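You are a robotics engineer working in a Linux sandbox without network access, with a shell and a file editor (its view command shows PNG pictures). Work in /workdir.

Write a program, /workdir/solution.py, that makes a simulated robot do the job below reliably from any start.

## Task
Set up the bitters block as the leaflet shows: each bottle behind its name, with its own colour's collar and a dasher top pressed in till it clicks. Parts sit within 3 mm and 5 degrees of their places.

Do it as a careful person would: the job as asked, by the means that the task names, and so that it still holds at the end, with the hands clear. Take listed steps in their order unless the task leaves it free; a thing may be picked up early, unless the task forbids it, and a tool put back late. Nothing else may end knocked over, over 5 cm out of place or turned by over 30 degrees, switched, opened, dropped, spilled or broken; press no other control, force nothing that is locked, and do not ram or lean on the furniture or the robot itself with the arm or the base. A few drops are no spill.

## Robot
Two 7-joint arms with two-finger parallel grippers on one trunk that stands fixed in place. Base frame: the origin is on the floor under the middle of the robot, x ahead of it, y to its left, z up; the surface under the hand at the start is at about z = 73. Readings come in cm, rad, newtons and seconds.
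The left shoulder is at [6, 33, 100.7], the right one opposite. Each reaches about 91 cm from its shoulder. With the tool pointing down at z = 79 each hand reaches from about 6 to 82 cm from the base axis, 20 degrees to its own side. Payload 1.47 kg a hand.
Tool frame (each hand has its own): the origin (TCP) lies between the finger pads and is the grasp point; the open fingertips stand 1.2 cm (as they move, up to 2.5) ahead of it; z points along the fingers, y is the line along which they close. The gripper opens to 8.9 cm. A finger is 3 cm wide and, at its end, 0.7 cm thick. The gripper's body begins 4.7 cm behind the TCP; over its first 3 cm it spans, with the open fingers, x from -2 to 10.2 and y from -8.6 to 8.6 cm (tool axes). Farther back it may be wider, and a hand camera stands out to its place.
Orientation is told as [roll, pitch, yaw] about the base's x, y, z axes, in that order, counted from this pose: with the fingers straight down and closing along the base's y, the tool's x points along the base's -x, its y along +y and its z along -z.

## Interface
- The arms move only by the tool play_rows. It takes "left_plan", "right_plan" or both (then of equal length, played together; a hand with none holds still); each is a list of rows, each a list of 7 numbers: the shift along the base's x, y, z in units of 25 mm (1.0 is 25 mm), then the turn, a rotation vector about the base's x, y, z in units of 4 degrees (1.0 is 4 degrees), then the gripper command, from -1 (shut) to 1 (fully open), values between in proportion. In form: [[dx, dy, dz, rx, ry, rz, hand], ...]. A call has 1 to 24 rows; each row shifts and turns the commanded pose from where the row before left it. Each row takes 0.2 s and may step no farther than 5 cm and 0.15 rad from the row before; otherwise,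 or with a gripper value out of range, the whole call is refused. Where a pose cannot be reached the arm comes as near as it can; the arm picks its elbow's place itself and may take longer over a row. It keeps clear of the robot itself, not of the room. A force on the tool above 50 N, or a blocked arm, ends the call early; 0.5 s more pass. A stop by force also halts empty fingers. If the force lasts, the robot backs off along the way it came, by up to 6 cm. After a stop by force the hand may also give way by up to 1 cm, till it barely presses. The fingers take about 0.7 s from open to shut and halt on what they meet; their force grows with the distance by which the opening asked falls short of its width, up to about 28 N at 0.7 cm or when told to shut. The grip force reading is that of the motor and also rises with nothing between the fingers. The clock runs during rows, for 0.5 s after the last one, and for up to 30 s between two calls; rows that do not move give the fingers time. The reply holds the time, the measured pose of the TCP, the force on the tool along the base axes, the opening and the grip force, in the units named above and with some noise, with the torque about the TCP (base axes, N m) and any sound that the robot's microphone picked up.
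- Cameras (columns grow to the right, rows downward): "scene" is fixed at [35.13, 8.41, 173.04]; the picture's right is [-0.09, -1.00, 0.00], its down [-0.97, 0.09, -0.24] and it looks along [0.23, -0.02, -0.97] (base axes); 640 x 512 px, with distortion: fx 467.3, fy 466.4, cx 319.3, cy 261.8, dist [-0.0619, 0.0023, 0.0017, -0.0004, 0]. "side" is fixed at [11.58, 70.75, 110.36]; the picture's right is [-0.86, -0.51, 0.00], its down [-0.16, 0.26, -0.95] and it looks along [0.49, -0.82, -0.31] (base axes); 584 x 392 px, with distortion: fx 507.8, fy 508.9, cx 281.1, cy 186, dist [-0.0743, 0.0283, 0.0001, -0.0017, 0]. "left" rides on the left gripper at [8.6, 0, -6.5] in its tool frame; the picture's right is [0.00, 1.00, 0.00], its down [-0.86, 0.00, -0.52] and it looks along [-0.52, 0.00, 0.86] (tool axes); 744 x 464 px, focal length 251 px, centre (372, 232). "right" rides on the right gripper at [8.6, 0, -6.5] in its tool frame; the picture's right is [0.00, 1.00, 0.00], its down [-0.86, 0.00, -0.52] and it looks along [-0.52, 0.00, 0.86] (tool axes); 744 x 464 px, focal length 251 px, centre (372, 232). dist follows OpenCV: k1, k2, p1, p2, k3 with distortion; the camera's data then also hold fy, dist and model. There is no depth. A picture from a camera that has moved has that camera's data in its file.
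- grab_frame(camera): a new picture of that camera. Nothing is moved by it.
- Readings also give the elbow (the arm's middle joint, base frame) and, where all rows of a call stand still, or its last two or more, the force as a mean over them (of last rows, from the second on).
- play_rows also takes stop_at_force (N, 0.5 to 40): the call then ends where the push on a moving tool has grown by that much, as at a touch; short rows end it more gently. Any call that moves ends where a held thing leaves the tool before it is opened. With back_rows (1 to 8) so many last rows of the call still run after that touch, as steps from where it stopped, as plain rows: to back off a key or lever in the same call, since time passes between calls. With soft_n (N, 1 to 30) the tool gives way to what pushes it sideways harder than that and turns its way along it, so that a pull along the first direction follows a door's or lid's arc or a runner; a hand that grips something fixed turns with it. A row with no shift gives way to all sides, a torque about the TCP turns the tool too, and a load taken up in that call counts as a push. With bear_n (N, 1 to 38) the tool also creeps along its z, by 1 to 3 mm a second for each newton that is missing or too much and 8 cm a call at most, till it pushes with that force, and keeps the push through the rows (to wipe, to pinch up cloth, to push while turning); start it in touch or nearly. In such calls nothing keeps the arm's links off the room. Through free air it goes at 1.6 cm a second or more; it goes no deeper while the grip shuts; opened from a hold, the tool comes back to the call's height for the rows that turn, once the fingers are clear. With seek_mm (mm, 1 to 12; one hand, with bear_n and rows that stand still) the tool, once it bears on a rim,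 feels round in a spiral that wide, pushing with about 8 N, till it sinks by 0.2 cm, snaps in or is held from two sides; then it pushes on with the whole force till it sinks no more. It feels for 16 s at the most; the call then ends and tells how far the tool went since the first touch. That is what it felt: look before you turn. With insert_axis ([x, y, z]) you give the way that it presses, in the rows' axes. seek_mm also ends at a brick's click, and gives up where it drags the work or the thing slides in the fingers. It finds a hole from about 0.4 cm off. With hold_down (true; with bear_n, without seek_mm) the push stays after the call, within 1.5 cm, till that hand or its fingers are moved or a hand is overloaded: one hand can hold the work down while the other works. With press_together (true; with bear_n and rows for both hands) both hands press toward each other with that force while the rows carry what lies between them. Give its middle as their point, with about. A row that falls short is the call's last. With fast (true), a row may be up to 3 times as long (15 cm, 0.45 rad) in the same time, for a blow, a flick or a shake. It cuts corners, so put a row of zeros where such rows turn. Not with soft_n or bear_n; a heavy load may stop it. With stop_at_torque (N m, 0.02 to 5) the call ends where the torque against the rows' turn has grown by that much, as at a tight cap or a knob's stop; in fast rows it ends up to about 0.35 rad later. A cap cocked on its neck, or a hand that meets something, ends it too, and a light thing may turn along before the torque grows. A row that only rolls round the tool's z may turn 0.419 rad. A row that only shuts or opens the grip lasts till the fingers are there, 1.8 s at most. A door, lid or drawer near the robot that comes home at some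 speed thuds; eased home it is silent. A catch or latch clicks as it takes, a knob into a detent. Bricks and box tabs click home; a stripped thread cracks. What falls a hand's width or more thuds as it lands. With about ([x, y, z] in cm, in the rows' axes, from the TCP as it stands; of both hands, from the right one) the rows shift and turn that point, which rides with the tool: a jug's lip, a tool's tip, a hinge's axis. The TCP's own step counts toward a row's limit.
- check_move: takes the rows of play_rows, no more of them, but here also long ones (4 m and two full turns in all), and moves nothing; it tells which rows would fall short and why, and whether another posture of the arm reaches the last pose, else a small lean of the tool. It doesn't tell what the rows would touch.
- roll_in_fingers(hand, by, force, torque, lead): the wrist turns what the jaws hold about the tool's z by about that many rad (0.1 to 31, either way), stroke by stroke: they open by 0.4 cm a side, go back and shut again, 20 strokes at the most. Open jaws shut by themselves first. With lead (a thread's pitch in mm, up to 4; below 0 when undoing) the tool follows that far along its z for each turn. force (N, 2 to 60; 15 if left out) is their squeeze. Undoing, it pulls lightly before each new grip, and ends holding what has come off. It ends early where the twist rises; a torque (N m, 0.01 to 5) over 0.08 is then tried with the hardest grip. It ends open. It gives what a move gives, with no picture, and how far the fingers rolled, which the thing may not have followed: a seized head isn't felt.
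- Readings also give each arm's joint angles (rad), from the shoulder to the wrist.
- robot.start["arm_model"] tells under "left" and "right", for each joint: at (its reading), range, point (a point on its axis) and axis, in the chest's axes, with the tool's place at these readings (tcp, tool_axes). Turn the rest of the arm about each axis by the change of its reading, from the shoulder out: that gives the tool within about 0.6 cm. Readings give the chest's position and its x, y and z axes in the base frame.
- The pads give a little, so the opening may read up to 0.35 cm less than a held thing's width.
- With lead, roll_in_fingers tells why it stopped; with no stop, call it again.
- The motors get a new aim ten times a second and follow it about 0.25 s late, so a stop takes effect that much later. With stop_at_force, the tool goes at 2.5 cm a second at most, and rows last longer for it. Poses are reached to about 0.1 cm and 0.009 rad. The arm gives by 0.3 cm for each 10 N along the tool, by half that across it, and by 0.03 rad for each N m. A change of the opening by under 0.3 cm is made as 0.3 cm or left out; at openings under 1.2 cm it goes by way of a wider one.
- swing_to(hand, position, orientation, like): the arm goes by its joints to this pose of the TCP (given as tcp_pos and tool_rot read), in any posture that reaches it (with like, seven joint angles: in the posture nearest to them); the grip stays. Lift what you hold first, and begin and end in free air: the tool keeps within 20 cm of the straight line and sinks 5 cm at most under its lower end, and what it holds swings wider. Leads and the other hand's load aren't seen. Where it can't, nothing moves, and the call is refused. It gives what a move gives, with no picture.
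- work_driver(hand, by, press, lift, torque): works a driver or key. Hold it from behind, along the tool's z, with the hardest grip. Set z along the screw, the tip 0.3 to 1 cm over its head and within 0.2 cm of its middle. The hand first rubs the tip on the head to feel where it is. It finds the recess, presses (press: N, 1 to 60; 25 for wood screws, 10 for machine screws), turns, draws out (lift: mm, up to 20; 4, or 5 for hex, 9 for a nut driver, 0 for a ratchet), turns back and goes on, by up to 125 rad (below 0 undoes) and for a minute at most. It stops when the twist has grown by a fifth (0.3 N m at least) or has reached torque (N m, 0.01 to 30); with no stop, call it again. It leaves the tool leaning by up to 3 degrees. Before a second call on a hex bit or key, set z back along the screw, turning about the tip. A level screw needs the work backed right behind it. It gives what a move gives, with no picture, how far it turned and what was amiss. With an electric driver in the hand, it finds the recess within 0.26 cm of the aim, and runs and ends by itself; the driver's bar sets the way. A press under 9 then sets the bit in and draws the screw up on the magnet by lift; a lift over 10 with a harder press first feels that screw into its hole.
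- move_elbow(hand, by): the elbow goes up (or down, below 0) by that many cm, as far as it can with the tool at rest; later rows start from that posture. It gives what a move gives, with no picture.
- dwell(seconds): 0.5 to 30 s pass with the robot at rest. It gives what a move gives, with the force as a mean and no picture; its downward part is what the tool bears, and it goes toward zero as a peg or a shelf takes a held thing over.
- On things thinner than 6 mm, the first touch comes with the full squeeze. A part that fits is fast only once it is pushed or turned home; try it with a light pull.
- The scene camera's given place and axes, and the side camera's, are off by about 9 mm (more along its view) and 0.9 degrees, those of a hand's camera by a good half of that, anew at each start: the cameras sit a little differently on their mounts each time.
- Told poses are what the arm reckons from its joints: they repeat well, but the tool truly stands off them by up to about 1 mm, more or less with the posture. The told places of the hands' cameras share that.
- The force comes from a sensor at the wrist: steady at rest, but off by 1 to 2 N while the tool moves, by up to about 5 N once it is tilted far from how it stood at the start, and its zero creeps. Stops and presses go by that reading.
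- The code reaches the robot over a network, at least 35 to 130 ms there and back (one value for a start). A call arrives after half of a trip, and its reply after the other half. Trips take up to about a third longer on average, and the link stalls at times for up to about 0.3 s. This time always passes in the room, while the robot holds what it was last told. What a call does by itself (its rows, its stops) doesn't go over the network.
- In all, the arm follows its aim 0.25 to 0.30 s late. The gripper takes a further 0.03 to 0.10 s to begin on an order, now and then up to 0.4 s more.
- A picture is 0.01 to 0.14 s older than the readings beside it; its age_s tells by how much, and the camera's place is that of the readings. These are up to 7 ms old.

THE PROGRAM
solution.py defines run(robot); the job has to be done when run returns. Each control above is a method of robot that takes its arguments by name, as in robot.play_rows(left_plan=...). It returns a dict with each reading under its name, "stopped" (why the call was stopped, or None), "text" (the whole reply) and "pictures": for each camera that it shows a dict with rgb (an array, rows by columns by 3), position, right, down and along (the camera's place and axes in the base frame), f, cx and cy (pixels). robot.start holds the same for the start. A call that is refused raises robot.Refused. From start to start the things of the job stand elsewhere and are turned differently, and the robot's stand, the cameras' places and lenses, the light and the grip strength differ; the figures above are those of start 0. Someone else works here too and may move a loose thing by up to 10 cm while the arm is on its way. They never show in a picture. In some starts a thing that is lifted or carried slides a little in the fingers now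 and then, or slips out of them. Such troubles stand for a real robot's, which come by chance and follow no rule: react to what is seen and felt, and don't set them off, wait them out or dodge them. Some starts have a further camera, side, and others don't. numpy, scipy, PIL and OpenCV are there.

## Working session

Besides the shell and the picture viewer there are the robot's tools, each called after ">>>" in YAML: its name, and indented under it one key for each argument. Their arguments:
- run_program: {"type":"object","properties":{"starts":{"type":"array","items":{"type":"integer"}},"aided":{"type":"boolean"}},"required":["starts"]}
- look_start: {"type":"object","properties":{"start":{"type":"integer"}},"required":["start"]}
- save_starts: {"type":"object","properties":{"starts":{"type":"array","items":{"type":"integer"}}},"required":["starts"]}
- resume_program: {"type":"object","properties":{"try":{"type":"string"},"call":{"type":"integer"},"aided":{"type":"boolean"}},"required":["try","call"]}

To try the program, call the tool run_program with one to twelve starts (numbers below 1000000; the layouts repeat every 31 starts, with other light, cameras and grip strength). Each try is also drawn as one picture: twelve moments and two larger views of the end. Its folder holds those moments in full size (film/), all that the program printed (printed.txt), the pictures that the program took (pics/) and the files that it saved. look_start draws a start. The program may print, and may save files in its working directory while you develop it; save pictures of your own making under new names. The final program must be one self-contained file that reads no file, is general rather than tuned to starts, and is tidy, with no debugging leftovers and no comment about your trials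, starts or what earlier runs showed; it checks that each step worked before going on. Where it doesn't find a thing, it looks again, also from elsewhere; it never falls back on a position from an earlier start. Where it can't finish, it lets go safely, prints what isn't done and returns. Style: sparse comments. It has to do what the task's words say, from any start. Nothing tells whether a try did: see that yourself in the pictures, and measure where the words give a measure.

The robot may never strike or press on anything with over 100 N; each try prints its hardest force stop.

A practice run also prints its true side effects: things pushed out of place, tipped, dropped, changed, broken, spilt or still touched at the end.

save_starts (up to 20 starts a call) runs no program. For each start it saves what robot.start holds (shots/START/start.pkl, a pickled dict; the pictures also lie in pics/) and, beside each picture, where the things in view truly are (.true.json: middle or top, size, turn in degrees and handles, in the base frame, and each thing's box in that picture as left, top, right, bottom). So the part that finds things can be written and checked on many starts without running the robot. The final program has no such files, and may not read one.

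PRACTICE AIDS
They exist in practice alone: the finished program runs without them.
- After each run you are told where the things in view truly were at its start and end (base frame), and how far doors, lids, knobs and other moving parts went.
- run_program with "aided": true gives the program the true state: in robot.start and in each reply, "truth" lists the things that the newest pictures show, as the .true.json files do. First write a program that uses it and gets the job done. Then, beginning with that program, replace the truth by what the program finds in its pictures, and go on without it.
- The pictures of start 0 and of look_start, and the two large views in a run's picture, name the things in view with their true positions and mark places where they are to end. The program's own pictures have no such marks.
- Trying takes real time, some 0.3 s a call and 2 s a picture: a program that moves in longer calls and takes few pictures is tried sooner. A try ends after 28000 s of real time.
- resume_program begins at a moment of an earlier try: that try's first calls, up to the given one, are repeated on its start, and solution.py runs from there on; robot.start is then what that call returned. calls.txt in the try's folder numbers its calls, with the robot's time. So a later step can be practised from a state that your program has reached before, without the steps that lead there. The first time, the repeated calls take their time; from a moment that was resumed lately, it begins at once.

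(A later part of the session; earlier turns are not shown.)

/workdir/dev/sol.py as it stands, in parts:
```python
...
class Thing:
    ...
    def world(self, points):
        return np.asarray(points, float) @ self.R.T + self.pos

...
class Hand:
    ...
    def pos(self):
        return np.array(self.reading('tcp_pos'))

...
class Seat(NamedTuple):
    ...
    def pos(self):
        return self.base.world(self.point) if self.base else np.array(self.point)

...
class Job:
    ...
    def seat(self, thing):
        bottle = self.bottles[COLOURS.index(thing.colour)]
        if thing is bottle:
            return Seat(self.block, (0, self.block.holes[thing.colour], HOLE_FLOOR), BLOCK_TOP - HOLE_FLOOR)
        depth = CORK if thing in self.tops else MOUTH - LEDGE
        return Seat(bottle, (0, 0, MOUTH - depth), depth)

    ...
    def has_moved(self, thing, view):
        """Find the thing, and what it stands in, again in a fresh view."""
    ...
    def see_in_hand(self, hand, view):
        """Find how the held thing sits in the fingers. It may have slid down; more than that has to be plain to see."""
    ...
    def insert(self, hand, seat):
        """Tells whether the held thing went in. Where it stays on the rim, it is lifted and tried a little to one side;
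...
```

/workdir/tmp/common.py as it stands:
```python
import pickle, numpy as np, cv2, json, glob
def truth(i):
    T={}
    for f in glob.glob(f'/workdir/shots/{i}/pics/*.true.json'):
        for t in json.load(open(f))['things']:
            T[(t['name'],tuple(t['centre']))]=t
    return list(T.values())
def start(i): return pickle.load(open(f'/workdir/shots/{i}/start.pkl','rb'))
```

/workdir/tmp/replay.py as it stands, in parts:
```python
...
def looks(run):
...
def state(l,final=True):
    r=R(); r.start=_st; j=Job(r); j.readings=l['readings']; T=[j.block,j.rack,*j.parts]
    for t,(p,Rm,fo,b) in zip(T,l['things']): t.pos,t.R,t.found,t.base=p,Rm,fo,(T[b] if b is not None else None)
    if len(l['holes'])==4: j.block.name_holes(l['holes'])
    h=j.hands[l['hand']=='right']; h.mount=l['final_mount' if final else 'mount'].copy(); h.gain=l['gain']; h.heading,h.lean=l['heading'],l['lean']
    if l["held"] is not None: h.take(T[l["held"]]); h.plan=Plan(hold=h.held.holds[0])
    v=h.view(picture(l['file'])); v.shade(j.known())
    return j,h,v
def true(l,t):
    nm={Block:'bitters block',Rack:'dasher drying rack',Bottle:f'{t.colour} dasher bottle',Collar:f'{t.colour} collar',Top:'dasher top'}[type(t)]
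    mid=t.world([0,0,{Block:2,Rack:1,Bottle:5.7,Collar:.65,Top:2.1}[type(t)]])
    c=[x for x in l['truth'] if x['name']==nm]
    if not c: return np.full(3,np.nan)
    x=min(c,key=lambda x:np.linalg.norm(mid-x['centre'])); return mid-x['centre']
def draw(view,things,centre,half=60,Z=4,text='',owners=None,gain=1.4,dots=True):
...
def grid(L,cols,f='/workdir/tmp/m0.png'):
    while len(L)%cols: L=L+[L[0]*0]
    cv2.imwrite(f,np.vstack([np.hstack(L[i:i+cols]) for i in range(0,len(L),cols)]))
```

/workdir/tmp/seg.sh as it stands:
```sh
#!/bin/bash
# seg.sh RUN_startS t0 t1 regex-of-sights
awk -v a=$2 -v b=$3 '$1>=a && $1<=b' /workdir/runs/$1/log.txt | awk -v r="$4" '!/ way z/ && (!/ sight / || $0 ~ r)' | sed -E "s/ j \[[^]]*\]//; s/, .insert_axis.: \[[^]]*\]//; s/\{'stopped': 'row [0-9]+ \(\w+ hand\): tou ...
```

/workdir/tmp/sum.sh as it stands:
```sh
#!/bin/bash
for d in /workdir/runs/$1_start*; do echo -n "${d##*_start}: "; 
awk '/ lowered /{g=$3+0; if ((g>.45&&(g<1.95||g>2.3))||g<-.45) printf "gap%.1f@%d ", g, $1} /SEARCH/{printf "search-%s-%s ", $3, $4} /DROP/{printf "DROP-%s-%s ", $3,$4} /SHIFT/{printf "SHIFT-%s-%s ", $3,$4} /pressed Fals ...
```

>>> run_program:
  starts: [32,33,34,35,36,37,38,39]
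  aided: true

```text
start 32: the program ran to its end; ended at 284 s after 123 calls; force stops 0; side effects: none; picture: runs/020_start32/film.png
truly, at the start (base frame, cm): bitters block middle [70.3, -1.2, 75.0], turned -95.0 degrees; red dasher bottle middle [70.7, -21.2, 78.7], turned 94.0 degrees; red collar middle [56.6, 9.1, 73.6], turned -81.0 degrees; orange dasher bottle middle [77.6, 24.1, 78.7], turned -59.0 degrees; orange collar middle [49.3, 14.2, 73.6], turned -52.0 degrees; green dasher bottle middle [68.3, 21.9, 78.7], turned -45.0 degrees; green collar middle [56.8, 2.4, 73.6], turned -102.0 degrees; blue dasher bottle middle [79.5, -24.9, 78.7], turned 18.0 degrees; blue collar middle [55.4, 15.3, 73.6], turned -100.0 degrees; dasher top middle [57.7, -6.8, 75.7], turned -78.0 degrees; dasher top middle [58.7, -11.5, 75.7], turned -78.0 degrees; dasher top middle [59.7, -16.2, 75.7], turned -78.0 degrees; dasher top middle [60.7, -20.9, 75.7], turned -78.0 degrees; dasher drying rack middle [59.2, -13.9, 74.0], turned -78.0 degrees; tree arm middle [61.7, -38.3, 73.8], turned -88.0 degrees; tree arm middle [70.1, -38.3, 73.8], turned -93.0 degrees
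truly, at the end (base frame, cm): bitters block middle [70.3, -1.2, 75.0], turned -95.0 degrees; red dasher bottle middle [71.4, 9.9, 80.1], turned 139.0 degrees; red collar middle [56.6, 9.1, 73.6], turned -81.0 degrees; orange dasher bottle middle [82.1, 5.5, 75.3], turned 19.0 degrees; orange collar middle [49.3, 14.2, 73.6], turned -52.0 degrees; green dasher bottle middle [70.1, -4.9, 80.1], turned -120.0 degrees; green collar middle [56.8, 2.4, 73.6], turned -102.0 degrees; blue dasher bottle middle [69.3, -12.3, 80.1], turned 19.0 degrees; blue collar middle [55.4, 15.3, 73.6], turned -100.0 degrees; dasher top middle [57.7, -6.8, 75.7], turned -78.0 degrees; dasher top middle [58.7, -11.5, 75.7], turned -78.0 degrees; dasher top middle [59.7, -16.2, 75.7], turned -78.0 degrees; dasher top middle [60.7, -20.9, 75.7], turned -78.0 degrees; tree arm middle [61.7, -38.3, 73.8], turned -88.0 degrees; tree arm middle [61.4, -54.2, 73.8], turned -91.0 degrees; tree arm middle [70.1, -38.3, 73.8], turned -93.0 degrees
Trouble: dropped on purpose.
Trouble: the orange bottle is out of reach.
Trouble: the orange bottle is out of reach.
Giving up: a step is left unfinished.
Not done: orange bottle, red collar, orange collar, green collar, blue collar, red top, orange top, green top, blue top.

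start 33: the program ran to its end; ended at 584 s after 340 calls; force stops 0; side effects: none; picture: runs/020_start33/film.png
truly, at the start (base frame, cm): bitters block middle [66.6, -1.2, 75.0], turned -95.0 degrees; red dasher bottle middle [64.0, -25.3, 78.7], turned -111.0 degrees; red collar middle [48.1, 4.9, 73.6], turned -101.0 degrees; orange dasher bottle middle [71.9, 21.4, 78.7], turned -68.0 degrees; orange collar middle [50.0, 12.1, 73.6], turned -113.0 degrees; green dasher bottle middle [63.8, 21.8, 78.7], turned 122.0 degrees; green collar middle [57.5, 4.3, 73.6], turned 159.0 degrees; blue dasher bottle middle [80.2, -27.3, 78.7], turned 118.0 degrees; blue collar middle [49.7, 17.6, 73.6], turned -77.0 degrees; dasher top middle [48.3, -1.7, 75.7], turned -84.0 degrees; dasher top middle [48.8, -6.4, 75.7], turned -84.0 degrees; dasher top middle [49.4, -11.2, 75.7], turned -84.0 degrees; dasher top middle [49.9, -16.0, 75.7], turned -84.0 degrees; dasher drying rack middle [49.1, -8.8, 74.0], turned -84.0 degrees
truly, at the end (base frame, cm): bitters block middle [66.6, -1.2, 75.0], turned -95.0 degrees; red dasher bottle middle [67.6, 9.9, 80.1], turned -131.0 degrees; red collar middle [67.6, 9.9, 83.6], turned -126.0 degrees; orange dasher bottle middle [66.9, 2.5, 80.1], turned -65.0 degrees; orange collar middle [66.9, 2.5, 83.6], turned -173.0 degrees; green dasher bottle middle [66.3, -4.9, 80.1], turned 139.0 degrees; green collar middle [66.2, -4.9, 83.6], turned -109.0 degrees; blue dasher bottle middle [65.6, -12.3, 80.1], turned -168.0 degrees; blue collar middle [65.6, -12.3, 83.6], turned -124.0 degrees; dasher top middle [67.6, 9.9, 86.5], turned -139.0 degrees; dasher top middle [66.9, 2.5, 86.5], turned -136.0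 degrees; dasher top middle [66.3, -4.9, 86.5], turned -130.0 degrees; dasher top middle [65.6, -12.3, 86.5], turned -114.0 degrees; tree arm middle [56.7, -38.3, 73.8], turned -88.0 degrees; tree arm middle [56.4, -54.2, 73.8], turned -91.0 degrees; tree arm middle [65.1, -38.3, 73.8], turned -93.0 degrees
Trouble: the red bottle is not in the fingers.
Trouble: dropped on purpose.
Trouble: dropped on purpose.
The bitters block is set up.

start 34: the program ran to its end; ended at 657 s after 375 calls; force stops 0; side effects: none; picture: runs/020_start34/film.png
truly, at the start (base frame, cm): bitters block middle [63.9, 2.7, 75.0], turned -106.0 degrees; red dasher bottle middle [59.0, -23.0, 78.7], turned -88.0 degrees; red collar middle [56.3, 22.7, 73.6], turned -72.0 degrees; orange dasher bottle middle [68.6, 29.2, 78.7], turned 145.0 degrees; orange collar middle [47.5, 27.8, 73.6], turned 34.0 degrees; green dasher bottle middle [60.7, 31.4, 78.7], turned -72.0 degrees; green collar middle [48.7, 14.5, 73.6], turned -83.0 degrees; blue dasher bottle middle [66.5, -21.0, 78.7], turned 2.0 degrees; blue collar middle [54.3, 28.4, 73.6], turned -81.0 degrees; dasher top middle [41.4, 11.3, 75.7], turned -90.0 degrees; dasher top middle [41.4, 6.5, 75.7], turned -90.0 degrees; dasher top middle [41.4, 1.7, 75.7], turned -90.0 degrees; dasher top middle [41.4, -3.1, 75.7], turned -90.0 degrees; dasher drying rack middle [41.4, 4.1, 74.0], turned -90.0 degrees; tree arm middle [51.7, -33.4, 73.8], turned -88.0 degrees; tree arm middle [60.0, -33.4, 73.8], turned -93.0 degrees
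truly, at the end (base frame, cm): bitters block middle [63.9, 2.7, 75.0], turned -106.0 degrees; red dasher bottle middle [66.9, 13.4, 80.1], turned -117.0 degrees; red collar middle [67.0, 13.3, 83.6], turned -72.0 degrees; orange dasher bottle middle [64.9, 6.3, 80.1], turned -134.0 degrees; orange collar middle [64.9, 6.3, 83.6], turned 66.0 degrees; green dasher bottle middle [62.9, -0.9, 80.1], turned -76.0 degrees; green collar middle [62.8, -0.9, 83.6], turned -43.0 degrees; blue dasher bottle middle [60.9, -7.9, 80.1], turned 23.0 degrees; blue collar middle [60.9, -7.9, 83.6], turned 78.0 degrees; dasher top middle [66.9, 13.4, 86.5], turned -15.0 degrees; dasher top middle [64.9, 6.3, 86.5], turned -15.0 degrees; dasher top middle [62.9, -0.9, 86.5], turned -17.0 degrees; dasher top middle [60.9, -7.9, 86.5], turned -13.0 degrees; tree arm middle [51.4, -49.2, 73.8], turned -91.0 degrees; tree arm middle [51.7, -33.4, 73.8], turned -88.0 degrees; tree arm middle [60.6, -49.2, 73.8], turned -87.0 degrees
Trouble: dropped on purpose.
Trouble: dropped on purpose.
Trouble: dropped on purpose.
Trouble: dropped on purpose.
Trouble: dropped on purpose.
The bitters block is set up.

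start 35: the program ran to its end; ended at 585 s after 344 calls; force stops 0; side effects: none; picture: runs/020_start35/film.png
truly, at the start (base frame, cm): bitters block middle [71.7, 9.3, 75.0], turned -86.0 degrees; red dasher bottle middle [63.3, -12.3, 78.7], turned -161.0 degrees; red collar middle [61.2, 29.2, 73.6], turned -94.0 degrees; orange dasher bottle middle [71.3, 31.2, 78.7], turned -93.0 degrees; orange collar middle [53.3, 36.0, 73.6], turned -93.0 degrees; green dasher bottle middle [63.8, 36.6, 78.7], turned 9.0 degrees; green collar middle [61.3, 2.7, 73.6], turned -112.0 degrees; blue dasher bottle middle [61.7, -5.1, 78.7], turned 4.0 degrees; blue collar middle [49.7, 24.5, 73.6], turned -99.0 degrees; dasher top middle [54.1, 1.7, 75.7], turned -115.0 degrees; dasher top middle [52.0, -2.7, 75.7], turned -115.0 degrees; dasher top middle [50.0, -7.0, 75.7], turned -115.0 degrees; dasher top middle [47.9, -11.3, 75.7], turned -115.0 degrees; dasher drying rack middle [51.0, -4.8, 74.0], turned -115.0 degrees; tree arm middle [56.7, -28.3, 73.8], turned -88.0 degrees; tree arm middle [65.1, -28.3, 73.8], turned -93.0 degrees
truly, at the end (base frame, cm): bitters block middle [71.8, 9.3, 75.0], turned -86.0 degrees; red dasher bottle middle [71.0, 20.2, 80.1], turned -116.0 degrees; red collar middle [71.0, 20.2, 83.6], turned -74.0 degrees; orange dasher bottle middle [71.5, 12.9, 80.1], turned -82.0 degrees; orange collar middle [71.5, 12.9, 83.6], turned -73.0 degrees; green dasher bottle middle [72.1, 5.6, 80.1], turned -67.0 degrees; green collar middle [72.1, 5.5, 83.6], turned -69.0 degrees; blue dasher bottle middle [72.7, -1.8, 80.1], turned -30.0 degrees; blue collar middle [72.7, -1.9, 83.6], turned -169.0 degrees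; dasher top middle [71.0, 20.2, 86.5], turned -162.0 degrees; dasher top middle [71.5, 12.9, 86.5], turned -30.0 degrees; dasher top middle [72.1, 5.6, 86.5], turned -40.0 degrees; dasher top middle [55.0, -4.2, 74.4], turned 163.0 degrees; tree arm middle [56.4, -44.2, 73.8], turned -91.0 degrees; tree arm middle [56.7, -28.3, 73.8], turned -88.0 degrees; tree arm middle [65.6, -44.1, 73.8], turned -87.0 degrees
Trouble: dropped on purpose.
Trouble: dropped on purpose.
Trouble: dropped on purpose.
Trouble: dropped on purpose.
Trouble: dropped on purpose.
Trouble: dropped on purpose.
Trouble: the blue top is out of reach.
Trouble: the blue top is out of reach.
Giving up: a step is left unfinished.
Not done: blue top.

start 36: the program ran to its end; ended at 943 s after 528 calls; force stops 0; side effects: none; picture: runs/020_start36/film.png
truly, at the start (base frame, cm): bitters block middle [63.6, 3.8, 75.0], turned -87.0 degrees; red dasher bottle middle [59.3, -21.5, 78.7], turned -86.0 degrees; red collar middle [53.8, 13.9, 73.6], turned -113.0 degrees; orange dasher bottle middle [68.9, 30.2, 78.7], turned -79.0 degrees; orange collar middle [47.5, 14.3, 73.6], turned -72.0 degrees; green dasher bottle middle [58.7, 25.4, 78.7], turned -107.0 degrees; green collar middle [49.8, 8.2, 73.6], turned -102.0 degrees; blue dasher bottle middle [69.1, -18.1, 78.7], turned -21.0 degrees; blue collar middle [42.4, 13.5, 73.6], turned -94.0 degrees; dasher top middle [46.4, 0.2, 75.7], turned -78.0 degrees; dasher top middle [47.4, -4.5, 75.7], turned -78.0 degrees; dasher top middle [48.4, -9.2, 75.7], turned -78.0 degrees; dasher top middle [49.4, -13.9, 75.7], turned -78.0 degrees; dasher drying rack middle [47.9, -6.9, 74.0], turned -78.0 degrees;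 tree arm middle [51.7, -33.4, 73.8], turned -88.0 degrees; tree arm middle [60.1, -33.3, 73.8], turned -93.0 degrees
truly, at the end (base frame, cm): bitters block middle [63.6, 3.8, 75.0], turned -87.0 degrees; red dasher bottle middle [63.0, 14.9, 80.1], turned -87.0 degrees; red collar middle [63.0, 14.9, 83.6], turned -64.0 degrees; orange dasher bottle middle [63.4, 7.5, 80.1], turned -50.0 degrees; orange collar middle [63.5, 7.5, 83.6], turned -15.0 degrees; green dasher bottle middle [63.9, 0.0, 80.1], turned 64.0 degrees; green collar middle [63.9, 0.1, 83.6], turned -153.0 degrees; blue dasher bottle middle [64.4, -7.3, 80.1], turned -4.0 degrees; blue collar middle [64.4, -7.4, 83.6], turned 103.0 degrees; dasher top middle [63.0, 14.9, 86.5], turned -97.0 degrees; dasher top middle [63.4, 7.5, 86.5], turned -121.0 degrees; dasher top middle [63.9, 0.0, 86.5], turned -126.0 degrees; dasher top middle [64.4, -7.3, 86.5], turned -74.0 degrees; tree arm middle [51.4, -49.2, 73.8], turned -91.0 degrees; tree arm middle [51.7, -33.4, 73.8], turned -88.0 degrees; tree arm middle [60.6, -49.1, 73.8], turned -87.0 degrees
Trouble: dropped on purpose.
Trouble: the red bottle did not go in.
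Trouble: dropped on purpose.
Trouble: dropped on purpose.
Trouble: dropped on purpose.
Trouble: the blue collar is no longer where it was.
Trouble: the green top is no longer where it was.
Trouble: the fingers met something on their way down to the green top.
The bitters block is set up.

start 37: the program ran to its end; ended at 591 s after 330 calls; force stops 0; side effects: none; picture: runs/020_start37/film.png
truly, at the start (base frame, cm): bitters block middle [64.7, 4.1, 75.0], turned -82.0 degrees; red dasher bottle middle [59.1, -17.2, 78.7], turned 104.0 degrees; red collar middle [45.4, 12.7, 73.6], turned -90.0 degrees; orange dasher bottle middle [74.0, 25.0, 78.7], turned -179.0 degrees; orange collar middle [39.1, 17.4, 73.6], turned 32.0 degrees; green dasher bottle middle [65.7, 29.0, 78.7], turned -55.0 degrees; green collar middle [52.9, 12.2, 73.6], turned -111.0 degrees; blue dasher bottle middle [67.5, -17.8, 78.7], turned -11.0 degrees; blue collar middle [39.1, 10.0, 73.6], turned -121.0 degrees; dasher top middle [41.8, 1.1, 75.7], turned -76.0 degrees; dasher top middle [42.9, -3.5, 75.7], turned -76.0 degrees; dasher top middle [44.1, -8.2, 75.7], turned -76.0 degrees; dasher top middle [45.3, -12.8, 75.7], turned -76.0 degrees; dasher drying rack middle [43.5, -5.8, 74.0], turned -76.0 degrees; tree arm middle [51.7, -33.4, 73.8], turned -88.0 degrees
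truly, at the end (base frame, cm): bitters block middle [64.7, 4.1, 75.0], turned -82.0 degrees; red dasher bottle middle [63.1, 15.1, 80.1], turned -61.0 degrees; red collar middle [63.1, 15.1, 83.6], turned -60.0 degrees; orange dasher bottle middle [64.2, 7.8, 80.1], turned -165.0 degrees; orange collar middle [64.2, 7.9, 83.6], turned 62.0 degrees; green dasher bottle middle [65.2, 0.5, 80.1], turned -111.0 degrees; green collar middle [65.2, 0.5, 83.6], turned -126.0 degrees; blue dasher bottle middle [66.3, -6.8, 80.1], turned -41.0 degrees; blue collar middle [66.2, -6.8, 83.6], turned -76.0 degrees; dasher top middle [63.1, 15.1, 86.5], turned -135.0 degrees; dasher top middle [64.2, 7.8, 86.5], turned -151.0 degrees; dasher top middle [65.2, 0.5, 86.5], turned -132.0 degrees; dasher top middle [66.3, -6.8, 86.5], turned -135.0 degrees; tree arm middle [51.4, -49.2, 73.8], turned -91.0 degrees; tree arm middle [51.7, -33.4, 73.8], turned -88.0 degrees; tree arm middle [60.6, -49.2, 73.8], turned -87.0 degrees
Trouble: dropped on purpose.
Trouble: dropped on purpose.
Trouble: dropped on purpose.
Trouble: dropped on purpose.
The bitters block is set up.

start 38: the program ran to its end; ended at 639 s after 367 calls; force stops 0; side effects: none; picture: runs/020_start38/film.png
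truly, at the start (base frame, cm): bitters block middle [64.3, -5.2, 75.0], turned -66.0 degrees; red dasher bottle middle [57.3, -27.2, 78.7], turned -80.0 degrees; red collar middle [44.0, -4.6, 73.6], turned -81.0 degrees; orange dasher bottle middle [69.6, 20.5, 78.7], turned -60.0 degrees; orange collar middle [38.2, 5.7, 73.6], turned -24.0 degrees; green dasher bottle middle [61.5, 20.5, 78.7], turned -14.0 degrees; green collar middle [50.7, 4.7, 73.6], turned -86.0 degrees; blue dasher bottle middle [72.2, -29.9, 78.7], turned -39.0 degrees; blue collar middle [45.3, 9.6, 73.6], turned -126.0 degrees; dasher top middle [49.7, -12.2, 75.7], turned -91.0 degrees; dasher top middle [49.6, -17.0, 75.7], turned -91.0 degrees; dasher top middle [49.5, -21.8, 75.7], turned -91.0 degrees; dasher top middle [49.5, -26.6, 75.7], turned -91.0 degrees; dasher drying rack middle [49.6, -19.4, 74.0], turned -91.0 degrees; tree arm middle [51.7, -43.4, 73.8], turned -88.0 degrees; tree arm middle [60.1, -43.3, 73.8], turned -93.0 degrees
truly, at the end (base frame, cm): bitters block middle [64.3, -5.2, 75.0], turned -66.0 degrees; red dasher bottle middle [59.7, 4.9, 80.1], turned -21.0 degrees; red collar middle [59.7, 4.9, 83.6], turned 37.0 degrees; orange dasher bottle middle [62.8, -1.8, 80.1], turned -116.0 degrees; orange collar middle [62.9, -1.8, 83.6], turned 8.0 degrees; green dasher bottle middle [65.9, -8.6, 80.1], turned -73.0 degrees; green collar middle [65.8, -8.7, 83.6], turned -130.0 degrees; blue dasher bottle middle [68.9, -15.3, 80.1], turned -26.0 degrees; blue collar middle [68.9, -15.3, 83.6], turned -17.0 degrees; dasher top middle [59.7, 4.9, 86.5], turned -154.0 degrees; dasher top middle [62.8, -1.8, 86.5], turned -151.0 degrees; dasher top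 middle [65.9, -8.6, 86.5], turned -46.0 degrees; dasher top middle [68.9, -15.3, 86.5], turned -122.0 degrees; tree arm middle [51.7, -43.4, 73.8], turned -88.0 degrees; tree arm middle [60.1, -43.3, 73.8], turned -93.0 degrees; tree arm middle [51.4, -59.2, 73.8], turned -91.0 degrees
Trouble: dropped on purpose.
Trouble: dropped on purpose.
Trouble: dropped on purpose.
Trouble: dropped on purpose.
Trouble: dropped on purpose.
The bitters block is set up.

start 39: the program ran to its end; ended at 661 s after 388 calls; force stops 0; side effects: none; picture: runs/020_start39/film.png
truly, at the start (base frame, cm): bitters block middle [71.5, -5.7, 75.0], turned -69.0 degrees; red dasher bottle middle [63.8, -30.6, 78.7], turned 131.0 degrees; red collar middle [50.6, 4.7, 73.6], turned -108.0 degrees; orange dasher bottle middle [74.8, 20.2, 78.7], turned -33.0 degrees; orange collar middle [54.5, 18.4, 73.6], turned -141.0 degrees; green dasher bottle middle [62.9, 15.3, 78.7], turned -45.0 degrees; green collar middle [51.6, -0.8, 73.6], turned -72.0 degrees; blue dasher bottle middle [75.8, -30.6, 78.7], turned 11.0 degrees; blue collar middle [48.9, 10.3, 73.6], turned -92.0 degrees; dasher top middle [52.1, -9.7, 75.7], turned -116.0 degrees; dasher top middle [50.0, -14.0, 75.7], turned -116.0 degrees; dasher top middle [47.9, -18.3, 75.7], turned -116.0 degrees; dasher top middle [45.7, -22.6, 75.7], turned -116.0 degrees; dasher drying rack middle [48.9, -16.2, 74.0], turned -116.0 degrees; tree arm middle [56.7, -43.3, 73.8], turned -88.0 degrees; tree arm middle [65.1, -43.3, 73.8], turned -93.0 degrees
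truly, at the end (base frame, cm): bitters block middle [71.5, -5.7, 75.0], turned -69.0 degrees; red dasher bottle middle [67.5, 4.7, 80.1], turned 117.0 degrees; red collar middle [67.5, 4.8, 83.6], turned -88.0 degrees; orange dasher bottle middle [70.2, -2.2, 80.1], turned -45.0 degrees; orange collar middle [70.2, -2.1, 83.6], turned 137.0 degrees; green dasher bottle middle [72.8, -9.1, 80.1], turned -59.0 degrees; green collar middle [72.8, -9.1, 83.6], turned -154.0 degrees; blue dasher bottle middle [75.5, -16.0, 80.1], turned 26.0 degrees; blue collar middle [75.4, -15.9, 83.6], turned 175.0 degrees; dasher top middle [67.5, 4.7, 86.5], turned -177.0 degrees; dasher top middle [70.2, -2.2, 86.5], turned 71.0 degrees; dasher top middle [72.8, -9.1, 86.5], turned 170.0 degrees; dasher top middle [75.5, -16.0, 86.5], turned -176.0 degrees; tree arm middle [56.7, -43.3, 73.8], turned -88.0 degrees; tree arm middle [65.1, -43.3, 73.8], turned -93.0 degrees; tree arm middle [56.4, -59.2, 73.8], turned -91.0 degrees
Trouble: dropped on purpose.
Trouble: the red collar is not in the fingers.
Trouble: dropped on purpose.
Trouble: dropped on purpose.
Trouble: dropped on purpose.
Trouble: dropped on purpose.
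The bitters block is set up.
```

```bash
cd /workdir && ls runs | grep 020 && tail -5 solution.py && bash tmp/sum.sh 020 && grep -h "DROP" runs/020_start32/log.txt runs/020_start35/log.txt && grep "PLAN\|sight blue top\|TROUBLE" runs/020_start35/log.txt | tail -14 | cut -c1-170
```

```text
020_start32
020_start33
020_start34
020_start35
020_start36
020_start37
020_start38
020_start39
        log(f'DROP {t} k {k} from {t.pos}')
        hand.grip(0)
        raise Trouble('dropped on purpose')
    return way
Job.low_way = _drop_way
32: DROP-orange-bottle search-orange-bottle pickF 280.6
33: search-red-bottle gap0.5@150 DROP-red-collar search-red-collar gap2.9@285 gap2.9@289 gap2.9@294 gap2.9@298 gap2.9@303 gap2.9@306 gap2.9@310 gap2.9@314 DROP-green-top search-green-top 578.8
34: gap2.3@90 DROP-orange-bottle search-orange-bottle DROP-blue-bottle search-blue-bottle DROP-red-collar search-red-collar DROP-blue-collar search-blue-collar DROP-blue-top search-blue-top gap0.7@628 655.1
35: DROP-blue-bottle search-blue-bottle DROP-red-collar search-red-collar DROP-orange-collar search-orange-collar DROP-green-collar search-green-collar DROP-blue-collar search-blue-collar DROP-blue-top search-blue-top 577.8
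36: DROP-red-bottle search-red-bottle gap1.3@165 gap1.3@169 DROP-green-bottle search-green-bottle pickF pickF DROP-green-collar search-green-collar DROP-blue-collar search-blue-collar search-blue-collar gap3.8@628 gap3.1@632 gap2.9@638 gap2.9@642 gap3.0@646 gap2.8@650 gap3.0@655 gap2.8@658 gap2.8@663 gap0.9@781 gap0.8@784 gap1.0@790 search-green-top gap1.4@872 938.9
37: DROP-red-bottle search-red-bottle DROP-blue-bottle search-blue-bottle DROP-red-collar search-red-collar DROP-green-collar search-green-collar 587.5
38: DROP-orange-bottle search-orange-bottle gap1.9@146 DROP-blue-bottle search-blue-bottle DROP-red-collar search-red-collar DROP-orange-collar search-orange-collar DROP-blue-collar search-blue-collar 637.5
39: DROP-red-collar search-red-collar search-red-collar DROP-orange-collar search-orange-collar DROP-red-top search-red-top DROP-orange-top search-orange-top gap1.4@511 gap1.4@514 gap1.5@518 gap1.4@521 gap1.4@526 DROP-blue-top search-blue-top 657.8
 121.6 DROP orange bottle k 21 from [71.64  2.36 78.48]
 172.2 DROP blue bottle k 0 from [61.56 -5.29 76.83]
 220.2 DROP red collar k 0 from [61.28 29.15 76.66]
 270.7 DROP orange collar k 15 from [63.82 19.95 78.25]
 325.1 DROP green collar k 0 from [61.28  2.62 76.59]
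 376.9 DROP blue collar k 2 from [52.87 19.76 76.69]
 566.9 DROP blue top k 9 from [58.75 -5.52 76.79]
 555.9  sight blue top 0.39 [ 47.91 -11.42  73.6 ] rack q ([0.69], 1) err [ 0.01 -0.12 -0.  ] tilt 0/0 (0.0s)
 557.6  sight blue top 0.38 [ 47.9  -11.48  73.6 ] rack q ([0.68], 1) err [ 0.   -0.18 -0.  ] tilt 0/0 (0.0s)
 568.1 TROUBLE attempt dropped on purpose
 577.8  sight blue top 0.32 [54.67 -6.11 73.51] None q ([0.7, 0.45, 0.39, 0.33], 20) err [ 0.09 -0.02 -0.07] tilt 67/66 (1.4s)
 577.8 PLAN blue top to blue bottle tilt 0: inf None w None heading 0 slant 0 (0.3s)
 577.8 PLAN blue top to rack tilt 0: inf None w None heading 0 slant 0 (0.2s)
 577.8 PLAN blue top to None tilt 67: inf None w None heading 0 slant 0 (0.5s)
 577.8 TROUBLE pick the blue top is out of reach
 577.8 TROUBLE attempt the blue top is out of reach
 577.8 PLAN blue top to blue bottle tilt 0: inf None w None heading 0 slant 0 (0.4s)
 577.8 PLAN blue top to rack tilt 0: inf None w None heading 0 slant 0 (0.2s)
 577.8 PLAN blue top to None tilt 67: inf None w None heading 0 slant 0 (0.3s)
 577.8 TROUBLE pick the blue top is out of reach
 577.8 TROUBLE attempt the blue top is out of reach
```

```bash
cd /workdir && cat > tmp/a6.py <<'E'
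import sys,os; sys.path.insert(0,'/workdir/tmp')
from replay import *
out=[]
for run,idx,half in (('020_start32',3,150),('020_start35',13,70)):
    L=looks(run)
    for l in L[-2:]:
        j,h,v=state(l); t=[j.block,j.rack,*j.parts][idx]
        c=(82.1,5.5,75.3) if idx==3 else (55,-4.2,74.4)
        out.append(draw(v,[],c,half=half,Z=250/half,text=f"{run} {l['k']}"))
grid(out,2)
E
python tmp/a6.py
```

```text
(no output)
```

View /workdir/tmp/m0.png

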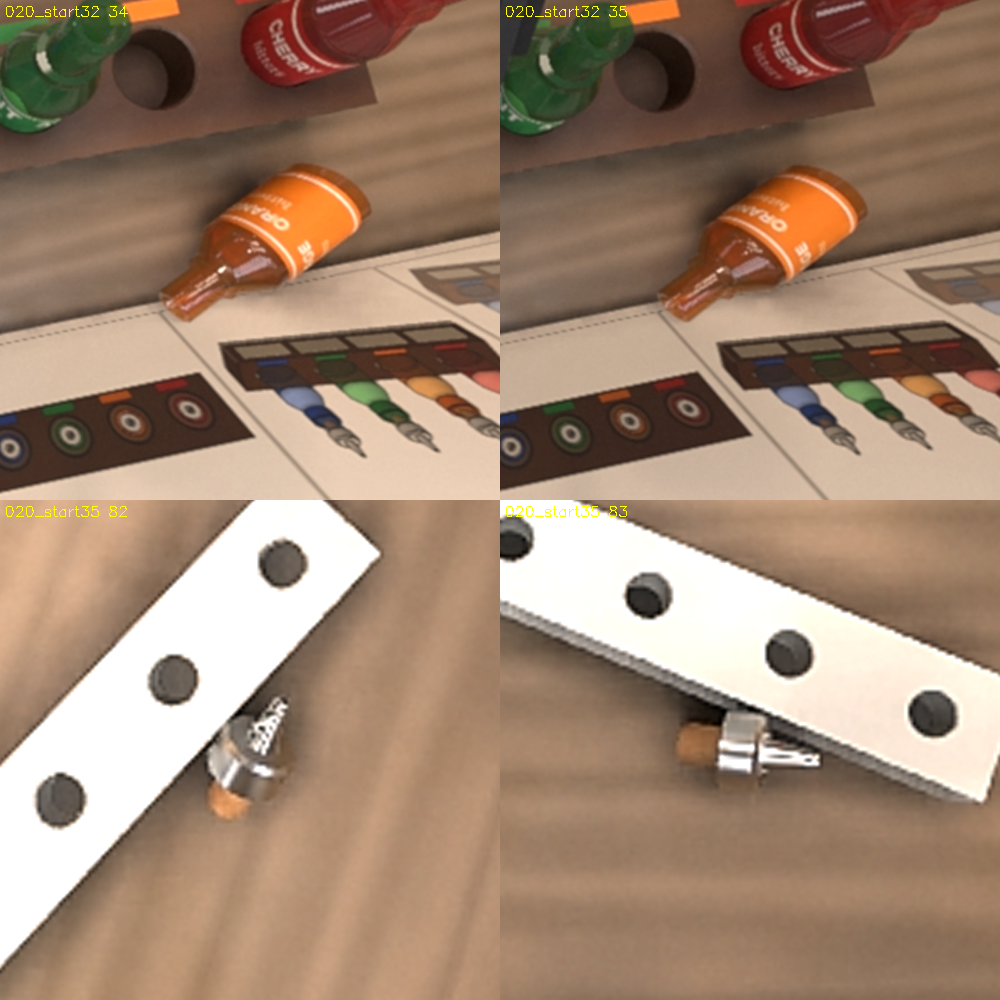

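```bash
cd /workdir && bash tmp/seg.sh 020_start36 85 175 "red bottle" | grep -v "#" | cut -c1-175; echo; bash tmp/seg.sh 020_start36 560 700 "blue collar|blue bottle" | grep -v "#" | cut -c1-175
```

```text
 89.9 DROP red bottle k 12 from [58.49 -3.73 79.81]
 91.2 TROUBLE attempt dropped on purpose
 92.5 SEARCH red bottle
 96.9 look k=12
 100.6 look k=13
 100.6 sight red bottle 0.18 [57.61 -5.83 75.25] None q ([0.56, 0.47, 0.45, 0.42], 35) err [-0.68 0.11 -0.55] tilt 90/85
 100.6 PLAN red bottle to block tilt 0: inf None w None heading 0 slant 0
 100.6 PLAN red bottle to None tilt 0: inf None w None heading 0 slant 0
 100.6 PLAN red bottle to None tilt 90: 1.8 left w 4.5 heading 4 slant -95
 110.5 look k=14
 110.5 sight red bottle 0.39 [57.47 -5.85 75.25] None q ([0.69], 1) err [-0.81 -0.03 -0.55] tilt 90/85
 110.5 sight red bottle 0.40 [57.46 -5.85 75.25] None q ([0.7], 1) err [-0.82 -0.03 -0.55] tilt 90/85
 112.2 look k=15
 112.2 sight red bottle 0.04 [57.42 -5.83 75.25] None q ([0.49, 0.39, 0.37, 0.33], 98) err [-0.85 -0.05 -0.28] tilt 87/85
 112.2 sight red bottle 0.27 [57.37 -5.85 75.25] None q ([0.57], 1) err [-0.9 -0.06 -0.28] tilt 87/85
 118.9 picked True [3.88 0.01 1.17]
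 128.9 look k=16
 128.9 in hand [3.87 0.01 1.14] axis [-1. -0. 0.09] q ([0.73, 0.72, 0.7, 0.64], 15) err [ 0.72 0.18 -0.18] tilt 90/87
 133.1 lowered -0.00 [ 0. -0.11 -0. ] heading -165 lean -5
 133.1 inserted True
 135.9 look k=17
 135.9 sight red bottle 0.21 [ 34.88 -17.79 75.25] None q ([0.71, 0.51], 2) err [ 0.8 0.33 -0.05] tilt 90/90
 135.9 PLAN red bottle to block tilt 0: 5.1 left w 2.04 heading 14 slant 80
 147.0 look k=18
 147.0 sight red bottle 0.21 [ 35.16 -17.7 75.25] None q ([0.51, 0.51], 2) err [ 1.09 0.4 -0.05] tilt 90/90
 147.0 sight red bottle 0.21 [ 35.16 -17.7 75.25] None q ([0.54, 0.51], 2) err [ 1.09 0.4 -0.05] tilt 90/90
 148.7 look k=19
 148.7 sight red bottle 0.20 [ 35.11 -17.71 75.25] None q ([0.53, 0.5], 2) err [ 1.04 0.38 -0.05] tilt 90/90
 148.7 sight red bottle 0.26 [ 34.28 -17.92 75.25] None q ([0.56], 1) err [ 0.2 0.18 -0.05] tilt 90/90
 153.1 picked True [-10.45 -0.05 3.27]
 160.9 look k=20
 160.9 in hand [-10.25 -0.05 3.23] axis [ 0.99 0.01 -0.17] q ([0.9, 0.9, 0.89, 0.89], 15) err [-0.02 -0.03 1.24] tilt 0/0
 165.7 lowered 1.27 [ 0.03 -0.02 1.27] heading 75 lean 81
 169.1 lowered 1.28 [0.07 0.04 1.28] heading 75 lean 81
 170.0 inserted False
 170.0 TROUBLE attempt the red bottle did not go in

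 560.1 look k=74
 560.1 sight blue collar -0.20 [51.19 5.16 75.9 ] None q ([0.57, 0.55, 0.52, 0.5], 21) err [ 1.69 0.16 -0.28] tilt 50/16
 560.1 TROUBLE pick the blue collar is no longer where it was
 560.1 TROUBLE attempt the blue collar is no longer where it was
 560.1 SEARCH blue collar
 562.5 look k=75
 566.2 look k=76
 566.2 sight blue collar -0.05 [61. -7.34 78.2 ] None q ([0.62, 0.58, 0.55, 0.48], 63) err [ 12.5 -12.31 2.02] tilt 50/16
 571.3 look k=77
 571.3 sight blue collar -0.05 [ 81.45 -23.19 74.2 ] None q ([0.41, 0.38, 0.36, 0.36], 51) err [ 32.94 -28.14 -1.98] tilt 50/16
 577.2 look k=78
 577.2 sight blue collar -0.05 [59.63 -7.17 78.55] None q ([0.6, 0.5, 0.47, 0.42], 51) err [ 11.28 -12.13 1.95] tilt 90/16
 583.9 look k=79
 583.9 sight blue collar -0.06 [59.68 -8.18 78.55] None q ([0.43, 0.38, 0.38, 0.35], 47) err [ 11.33 -13.11 1.95] tilt 90/16
 590.2 look k=80
 590.2 sight blue collar 0.08 [49.26 4.74 76.03] None q ([0.61, 0.48, 0.42, 0.42], 47) err [ 0.03 0.08 -0.06] tilt 39/16
 596.4 look k=81
 596.4 sight blue collar -0.09 [48.37 6.48 75.9 ] None q ([0.36, 0.34, 0.33, 0.33], 53) err [-0.42 1.93 -0.28] tilt 50/16
 596.4 PLAN blue collar to blue bottle tilt 0: 2.0 right w 3.08 heading 123 slant 34
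 608.5 look k=82
 608.5 sight blue collar 0.35 [49.11 4.58 76.03] None q ([0.65], 1) err [ 0.05 -0.01 -0.06] tilt 39/16
 608.5 sight blue collar 0.42 [49.04 4.59 76.03] None q ([0.72], 1) err [ 0.05 -0. -0.06] tilt 39/16
 610.6 look k=83
 610.6 sight blue collar 0.16 [49.22 4.6 76.03] None q ([0.46, 0.46], 2) err [ 0.09 -0.01 -0.06] tilt 39/16
 610.6 sight blue collar 0.14 [49.24 4.6 76.03] None q ([0.44, 0.44], 2) err [ 0.09 -0.02 -0.06] tilt 39/16
 616.4 picked True [-1.36 0. 2.85]
 625.0 look k=84
 625.0 in hand [-1.14 0. 2.52] axis [ 0.56 -0. -0.83] q ([0.33, 0.32, 0.32, 0.32], 15) err [0.04 0.05 0.25] tilt 0/49
 625.0 sight blue bottle 0.40 [64.38 -7.2 74.4 ] block q ([0.65], 1) err [-0.02 0.1 0. ] tilt 0/0
 628.5 lowered 3.75 [ 0.05 -0.04 3.75] heading -15 lean 34
 632.7 lowered 3.08 [ 0.05 -0.04 3.08] heading -15 lean 34
 638.5 lowered 2.90 [-0.26 0.13 2.9 ] heading -15 lean 33
 642.1 lowered 2.86 [-0.19 0.11 2.86] heading -15 lean 34
 646.7 lowered 2.97 [ 0.28 -0.15 2.97] heading -15 lean 34
 650.4 lowered 2.78 [ 0.36 -0.07 2.78] heading -15 lean 34
 655.0 lowered 3.02 [-0.04 0.33 3.02] heading -15 lean 34
 658.7 lowered 2.84 [-0.03 0.38 2.84] heading -15 lean 34
 663.4 lowered 2.77 [ 0.13 -0.25 2.77] heading -15 lean 34
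 668.4 lowered 0.04 [ 0.13 -0.22 0.04] heading -15 lean 34
 668.4 inserted True
 670.8 look k=85
 670.8 sight blue bottle 0.50 [64.42 -7.17 74.4 ] block q ([0.75], 1) err [0.02 0.13 0. ] tilt 0/0
 670.8 sight blue collar 0.41 [64.32 -7.27 83. ] blue bottle q ([0.75], 1) err [0.02 0.13 0.05] tilt 0/0
 670.8 PLAN red top to red bottle tilt 0: 0.4 right w 2.48 heading 90 slant 26
 677.5 look k=86
 679.2 look k=87
 685.8 picked True [-1.81 0. 4.05]
 690.9 look k=88
 690.9 in hand [-1.84 -0. 4.1 ] axis [ 0.44 0. -0.9 ] q ([0.8, 0.8, 0.8, 0.78], 15) err [-0.03 0.05 -0.05] tilt 0/0
 696.4 lowered 0.08 [ 0.04 -0.04 0.08] heading 45 lean 26
 696.4 inserted True
 698.8 look k=89
```

```bash
cd /workdir && bash tmp/seg.sh 020_start36 765 880 "green top" | grep -v "#" | cut -c1-175; echo; bash tmp/seg.sh 020_start33 255 325 "red collar|red bottle" | grep -v "#" | cut -c1-175
```

```text
 765.2 look k=99
 765.2 sight green top 0.25 [53.9 -2.65 73.6 ] rack q ([0.55], 1) err [ 0. -0.25 -0.4 ] tilt 0/21
 770.4 picked True [-1.53 0. 4.1 ]
 776.3 look k=100
 776.3 in hand [-1.49 0. 3.98] axis [ 0.34 -0. -0.94] q ([0.72, 0.63, 0.62, 0.61], 15) err [-0.2 -0.03 -0.29] tilt 0/20
 781.0 lowered 0.94 [ 0.05 -0. 0.94] heading 30 lean 20
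 784.8 lowered 0.79 [0.08 0.06 0.79] heading 30 lean 20
 790.4 lowered 0.96 [-0.19 -0.01 0.96] heading 30 lean 20
 794.8 lowered 0.38 [0.11 0.18 0.38] heading 30 lean 21
 794.8 inserted True
 797.1 look k=101
 797.1 sight green top -1.00 None None q ([0.4], 1) 
 797.1 TROUBLE attempt the green top is no longer where it was
 797.1 SEARCH green top
 801.2 look k=102
 805.0 look k=103
 805.0 sight green top 0.21 [68.26 1.95 73.51] None q ([0.59, 0.59, 0.5, 0.48], 31) err [ 0.05 0.19 -0.07] tilt 67/71
 805.0 PLAN green top to green bottle tilt 0: 16.0 right w 2.48 heading 13 slant 77
 805.0 PLAN green top to rack tilt 0: 17.0 left w 2.48 heading 13 slant 77
 805.0 PLAN green top to None tilt 67: 8.4 left w 0.7 heading 13 slant 82
 809.8 look k=104
 809.8 sight green top 0.27 [68.17 2.12 73.51] None q ([0.57], 1) err [-0.01 0.17 -0.07] tilt 67/71
 809.8 sight green top 0.19 [68.17 2.16 73.51] None q ([0.53, 0.49], 2) err [-0.01 0.19 -0.07] tilt 67/71
 811.9 look k=105
 811.9 sight green top 0.31 [68.08 2.03 73.51] None q ([0.61], 1) err [-0.11 0.1 -0.07] tilt 67/71
 811.9 sight green top 0.34 [68.08 2.02 73.51] None q ([0.64], 1) err [-0.11 0.1 -0.07] tilt 67/71
 814.5 TROUBLE pick the fingers met something on their way down to the green top
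 814.5 TROUBLE attempt the fingers met something on their way down to the green top
 816.7 PLAN green top to green bottle tilt 0: 31.5 left w 2.48 heading 8 slant 77
 816.7 PLAN green top to rack tilt 0: 32.4 left w 2.48 heading 8 slant 77
 816.7 PLAN green top to None tilt 67: 19.8 left w 0.7 heading 8 slant 77
 825.5 look k=106
 825.5 sight green top 0.16 [68.23 1.79 73.51] None q ([0.5, 0.46], 2) err [-0.02 0.14 -0.07] tilt 67/71
 825.5 sight green top 0.15 [68.27 1.65 73.51] None q ([0.5, 0.45], 2) err [-0.02 0.12 -0.07] tilt 67/71
 827.6 look k=107
 827.6 sight green top 0.33 [68.2 1.74 73.51] None q ([0.63], 1) err [-0.05 0.11 -0.07] tilt 67/71
 827.6 sight green top 0.29 [68.2 1.75 73.51] None q ([0.59], 1) err [-0.05 0.11 -0.07] tilt 67/71
 833.9 picked True [-4.36 -0.01 2.37]
 842.5 look k=108
 842.5 in hand [-4.35 -0.01 2.32] axis [ 0.97 0. -0.23] q ([0.55, 0.55, 0.53, 0.52], 15) err [-0.03 -0.03 0.03] tilt 67/69
 845.6 lowered 0.08 [ 0. -0.06 0.08] heading -0 lean 10
 845.6 inserted True
 848.8 look k=109
 848.8 sight green top 0.38 [41.96 -4.9 73.51] None q ([0.68], 1) err [-0.01 0.06 -0.07] tilt 67/65
 848.8 PLAN green top to green bottle tilt 0: 2.1 left w 2.48 heading -1 slant 57
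 851.8 look k=110
 851.8 sight green top 0.36 [41.92 -4.87 73.51] None q ([0.66], 1) err [-0.05 0.09 -0.07] tilt 67/65
 851.8 sight green top 0.34 [41.92 -4.87 73.51] None q ([0.64], 1) err [-0.05 0.09 -0.07] tilt 67/65
 853.8 look k=111
 853.8 sight green top 0.40 [41.83 -4.91 73.51] None q ([0.7], 1) err [-0.14 0.05 -0.07] tilt 67/65
 853.8 sight green top 0.39 [41.83 -4.91 73.51] None q ([0.69], 1) err [-0.14 0.05 -0.07] tilt 67/65
 859.2 picked True [-2.92 -0. 3.13]
 865.7 look k=112
 865.7 in hand [-2.77 -0. 3.03] axis [ 0.84 0. -0.54] q ([0.85, 0.85, 0.85, 0.85], 15) err [-0.01 0.03 -0. ] tilt 0/2
 872.6 lowered 1.38 [0.04 0.03 1.38] heading 45 lean 57
 876.3 lowered 0.16 [ 0.12 -0.06 0.16] heading 45 lean 57
 876.3 inserted True
 878.7 look k=113
 878.7 sight green top 0.47 [63.79 0.17 84.4 ] green bottle q ([0.77], 1) err [-0.01 0.07 -0.1 ] tilt 0/0

 257.9 look k=36
 257.9 in hand [-1.12 0. 2.67] axis [ 0.44 0. -0.9 ] q ([0.94, 0.93, 0.93, 0.93], 15) err [0.05 0.03 0.17] tilt 0/180
 257.9 sight red bottle 0.35 [67.6 9.95 74.4 ] block q ([0.6], 1) err [-0.1 0.05 0. ] tilt 0/0
 264.5 lowered 0.20 [0.07 0.03 0.2 ] heading 45 lean 26
 264.5 inserted True
 266.9 look k=37
 266.9 sight red bottle 0.35 [67.62 9.95 74.4 ] block q ([0.6], 1) err [-0.08 0.05 0. ] tilt 0/0
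 266.9 sight red collar 0.39 [67.59 9.98 83. ] red bottle q ([0.73], 1) err [-0.01 -0.02 0.05] tilt 0/180
 266.9 PLAN orange collar to orange bottle tilt 0: 0.3 right w 3.08 heading 90 slant 20
 270.9 look k=38
 272.8 look k=39
 276.1 picked True [-1.07 0. 2.86]
 281.5 look k=40
 281.5 in hand [-1.03 0. 2.75] axis [ 0.34 -0.01 -0.94] q ([0.97, 0.97, 0.97, 0.97], 15) err [-0.04 -0.03 0.17] tilt 0/0
 285.4 lowered 2.92 [ 0.04 -0. 2.92] heading 30 lean 20
 289.1 lowered 2.89 [ 0.16 -0.01 2.89] heading 30 lean 20
 294.8 lowered 2.94 [-0.1 -0.05 2.94] heading 30 lean 20
 298.5 lowered 2.89 [-0.08 -0.01 2.89] heading 30 lean 20
 303.0 lowered 2.86 [0.25 0.17 2.86] heading 30 lean 20
 306.8 lowered 2.86 [0.34 0.2 2.86] heading 30 lean 20
 310.5 lowered 2.91 [-0.16 0.22 2.91] heading 30 lean 20
 314.2 lowered 2.88 [-0.06 0.24 2.88] heading 30 lean 21
 322.4 lowered 0.14 [ 0.3 -0.03 0.14] heading 30 lean 20
 322.4 inserted True
 324.7 look k=41
 324.7 PLAN green collar to green bottle tilt 0: 0.5 right w 3.08 heading -30 slant 26
```

```bash
cd /workdir && bash tmp/seg.sh 020_start33 276 326 "orange bottle|block" | grep "sight" | cut -c1-175; cat > tmp/a7.py <<'E'
import sys,os; sys.path.insert(0,'/workdir/tmp')
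from replay import *
out=[]
for run,k,idx in (('020_start33',40,3),('019_start104',36,4),('016_start26',36,3),('016_start24',34,3),('018_start104',34,3),('018_start105',36,4)):
    l=looks(run)[k]; j,h,v=state(l); t=[j.block,j.rack,*j.parts][idx]
    p0=t.pos.copy(); j.see_in_hand(h,v); j.has_moved(t,v)
    print(run,k,'pos',t.pos,'was',p0,'seat',j.seat(t).pos,'err',true(l,t),'block err',true(l,j.block),[x['tilt'] for x in l['truth'] if x['name']==f'{t.colour} dasher bottle'],'heading',round(h.heading))
    out.append(draw(v,[t,h.held],t.world([0,0,9]),half=55,Z=4,text=f"{run} {l['k']}"))
grid(out,3)
E
python tmp/a7.py
```

```text
 281.5 sight block 0.62 [66.53 -1.09 73. ] None q ([0.92], 1) err [-0.07 0.11 0. ] tilt 0/0
 281.5 sight orange bottle 0.15 [66.86 2.7 74.4 ] block q ([0.4], 1) err [-0.04 0.3 0. ] tilt 0/0
 324.7 sight block 0.45 [66.55 -1.08 73. ] None q ([0.75], 1) err [-0.05 0.12 0. ] tilt 0/0
 324.7 sight orange bottle 0.34 [67.08 2.58 74.4 ] block q ([0.59], 1) err [0.08 0.18 0. ] tilt 0/0
 324.7 sight orange collar 0.46 [66.95 2.5 83. ] orange bottle q ([0.8], 1) err [-0.05 -0. 0.05] tilt 0/0
020_start33 40 pos [66.86  2.7  74.4 ] was [66.74  2.49 74.4 ] seat [66.86  2.6  74.4 ] err [-0.04  0.3   0.  ] block err [-0.07  0.11  0.  ] [0] heading 30
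019_start104 36 pos [63.31 -6.81 74.4 ] was [63.4  -6.91 74.4 ] seat [63.31 -6.85 74.4 ] err [nan nan nan] block err [nan nan nan] [] heading -15
016_start26 36 pos [66.07 -2.43 74.4 ] was [66.06 -2.63 74.4 ] seat [66.04 -2.53 74.4 ] err [-0.03  0.37  0.  ] block err [-0.08  0.17  0.  ] [0] heading 30
016_start24 34 pos [65.87  2.27 74.4 ] was [66.18  2.18 74.4 ] seat [65.95  2.16 74.4 ] err [-0.23 -0.03  0.  ] block err [-0.04 -0.14  0.  ] [0] heading 60
018_start104 34 pos [63.27  0.73 74.4 ] was [63.33  0.5  74.4 ] seat [63.39  0.61 74.4 ] err [nan nan nan] block err [nan nan nan] [] heading 45
018_start105 36 pos [64.95  6.7  74.4 ] was [64.7   6.78 74.4 ] seat [64.89  6.84 74.4 ] err [nan nan nan] block err [nan nan nan] [] heading -45
```

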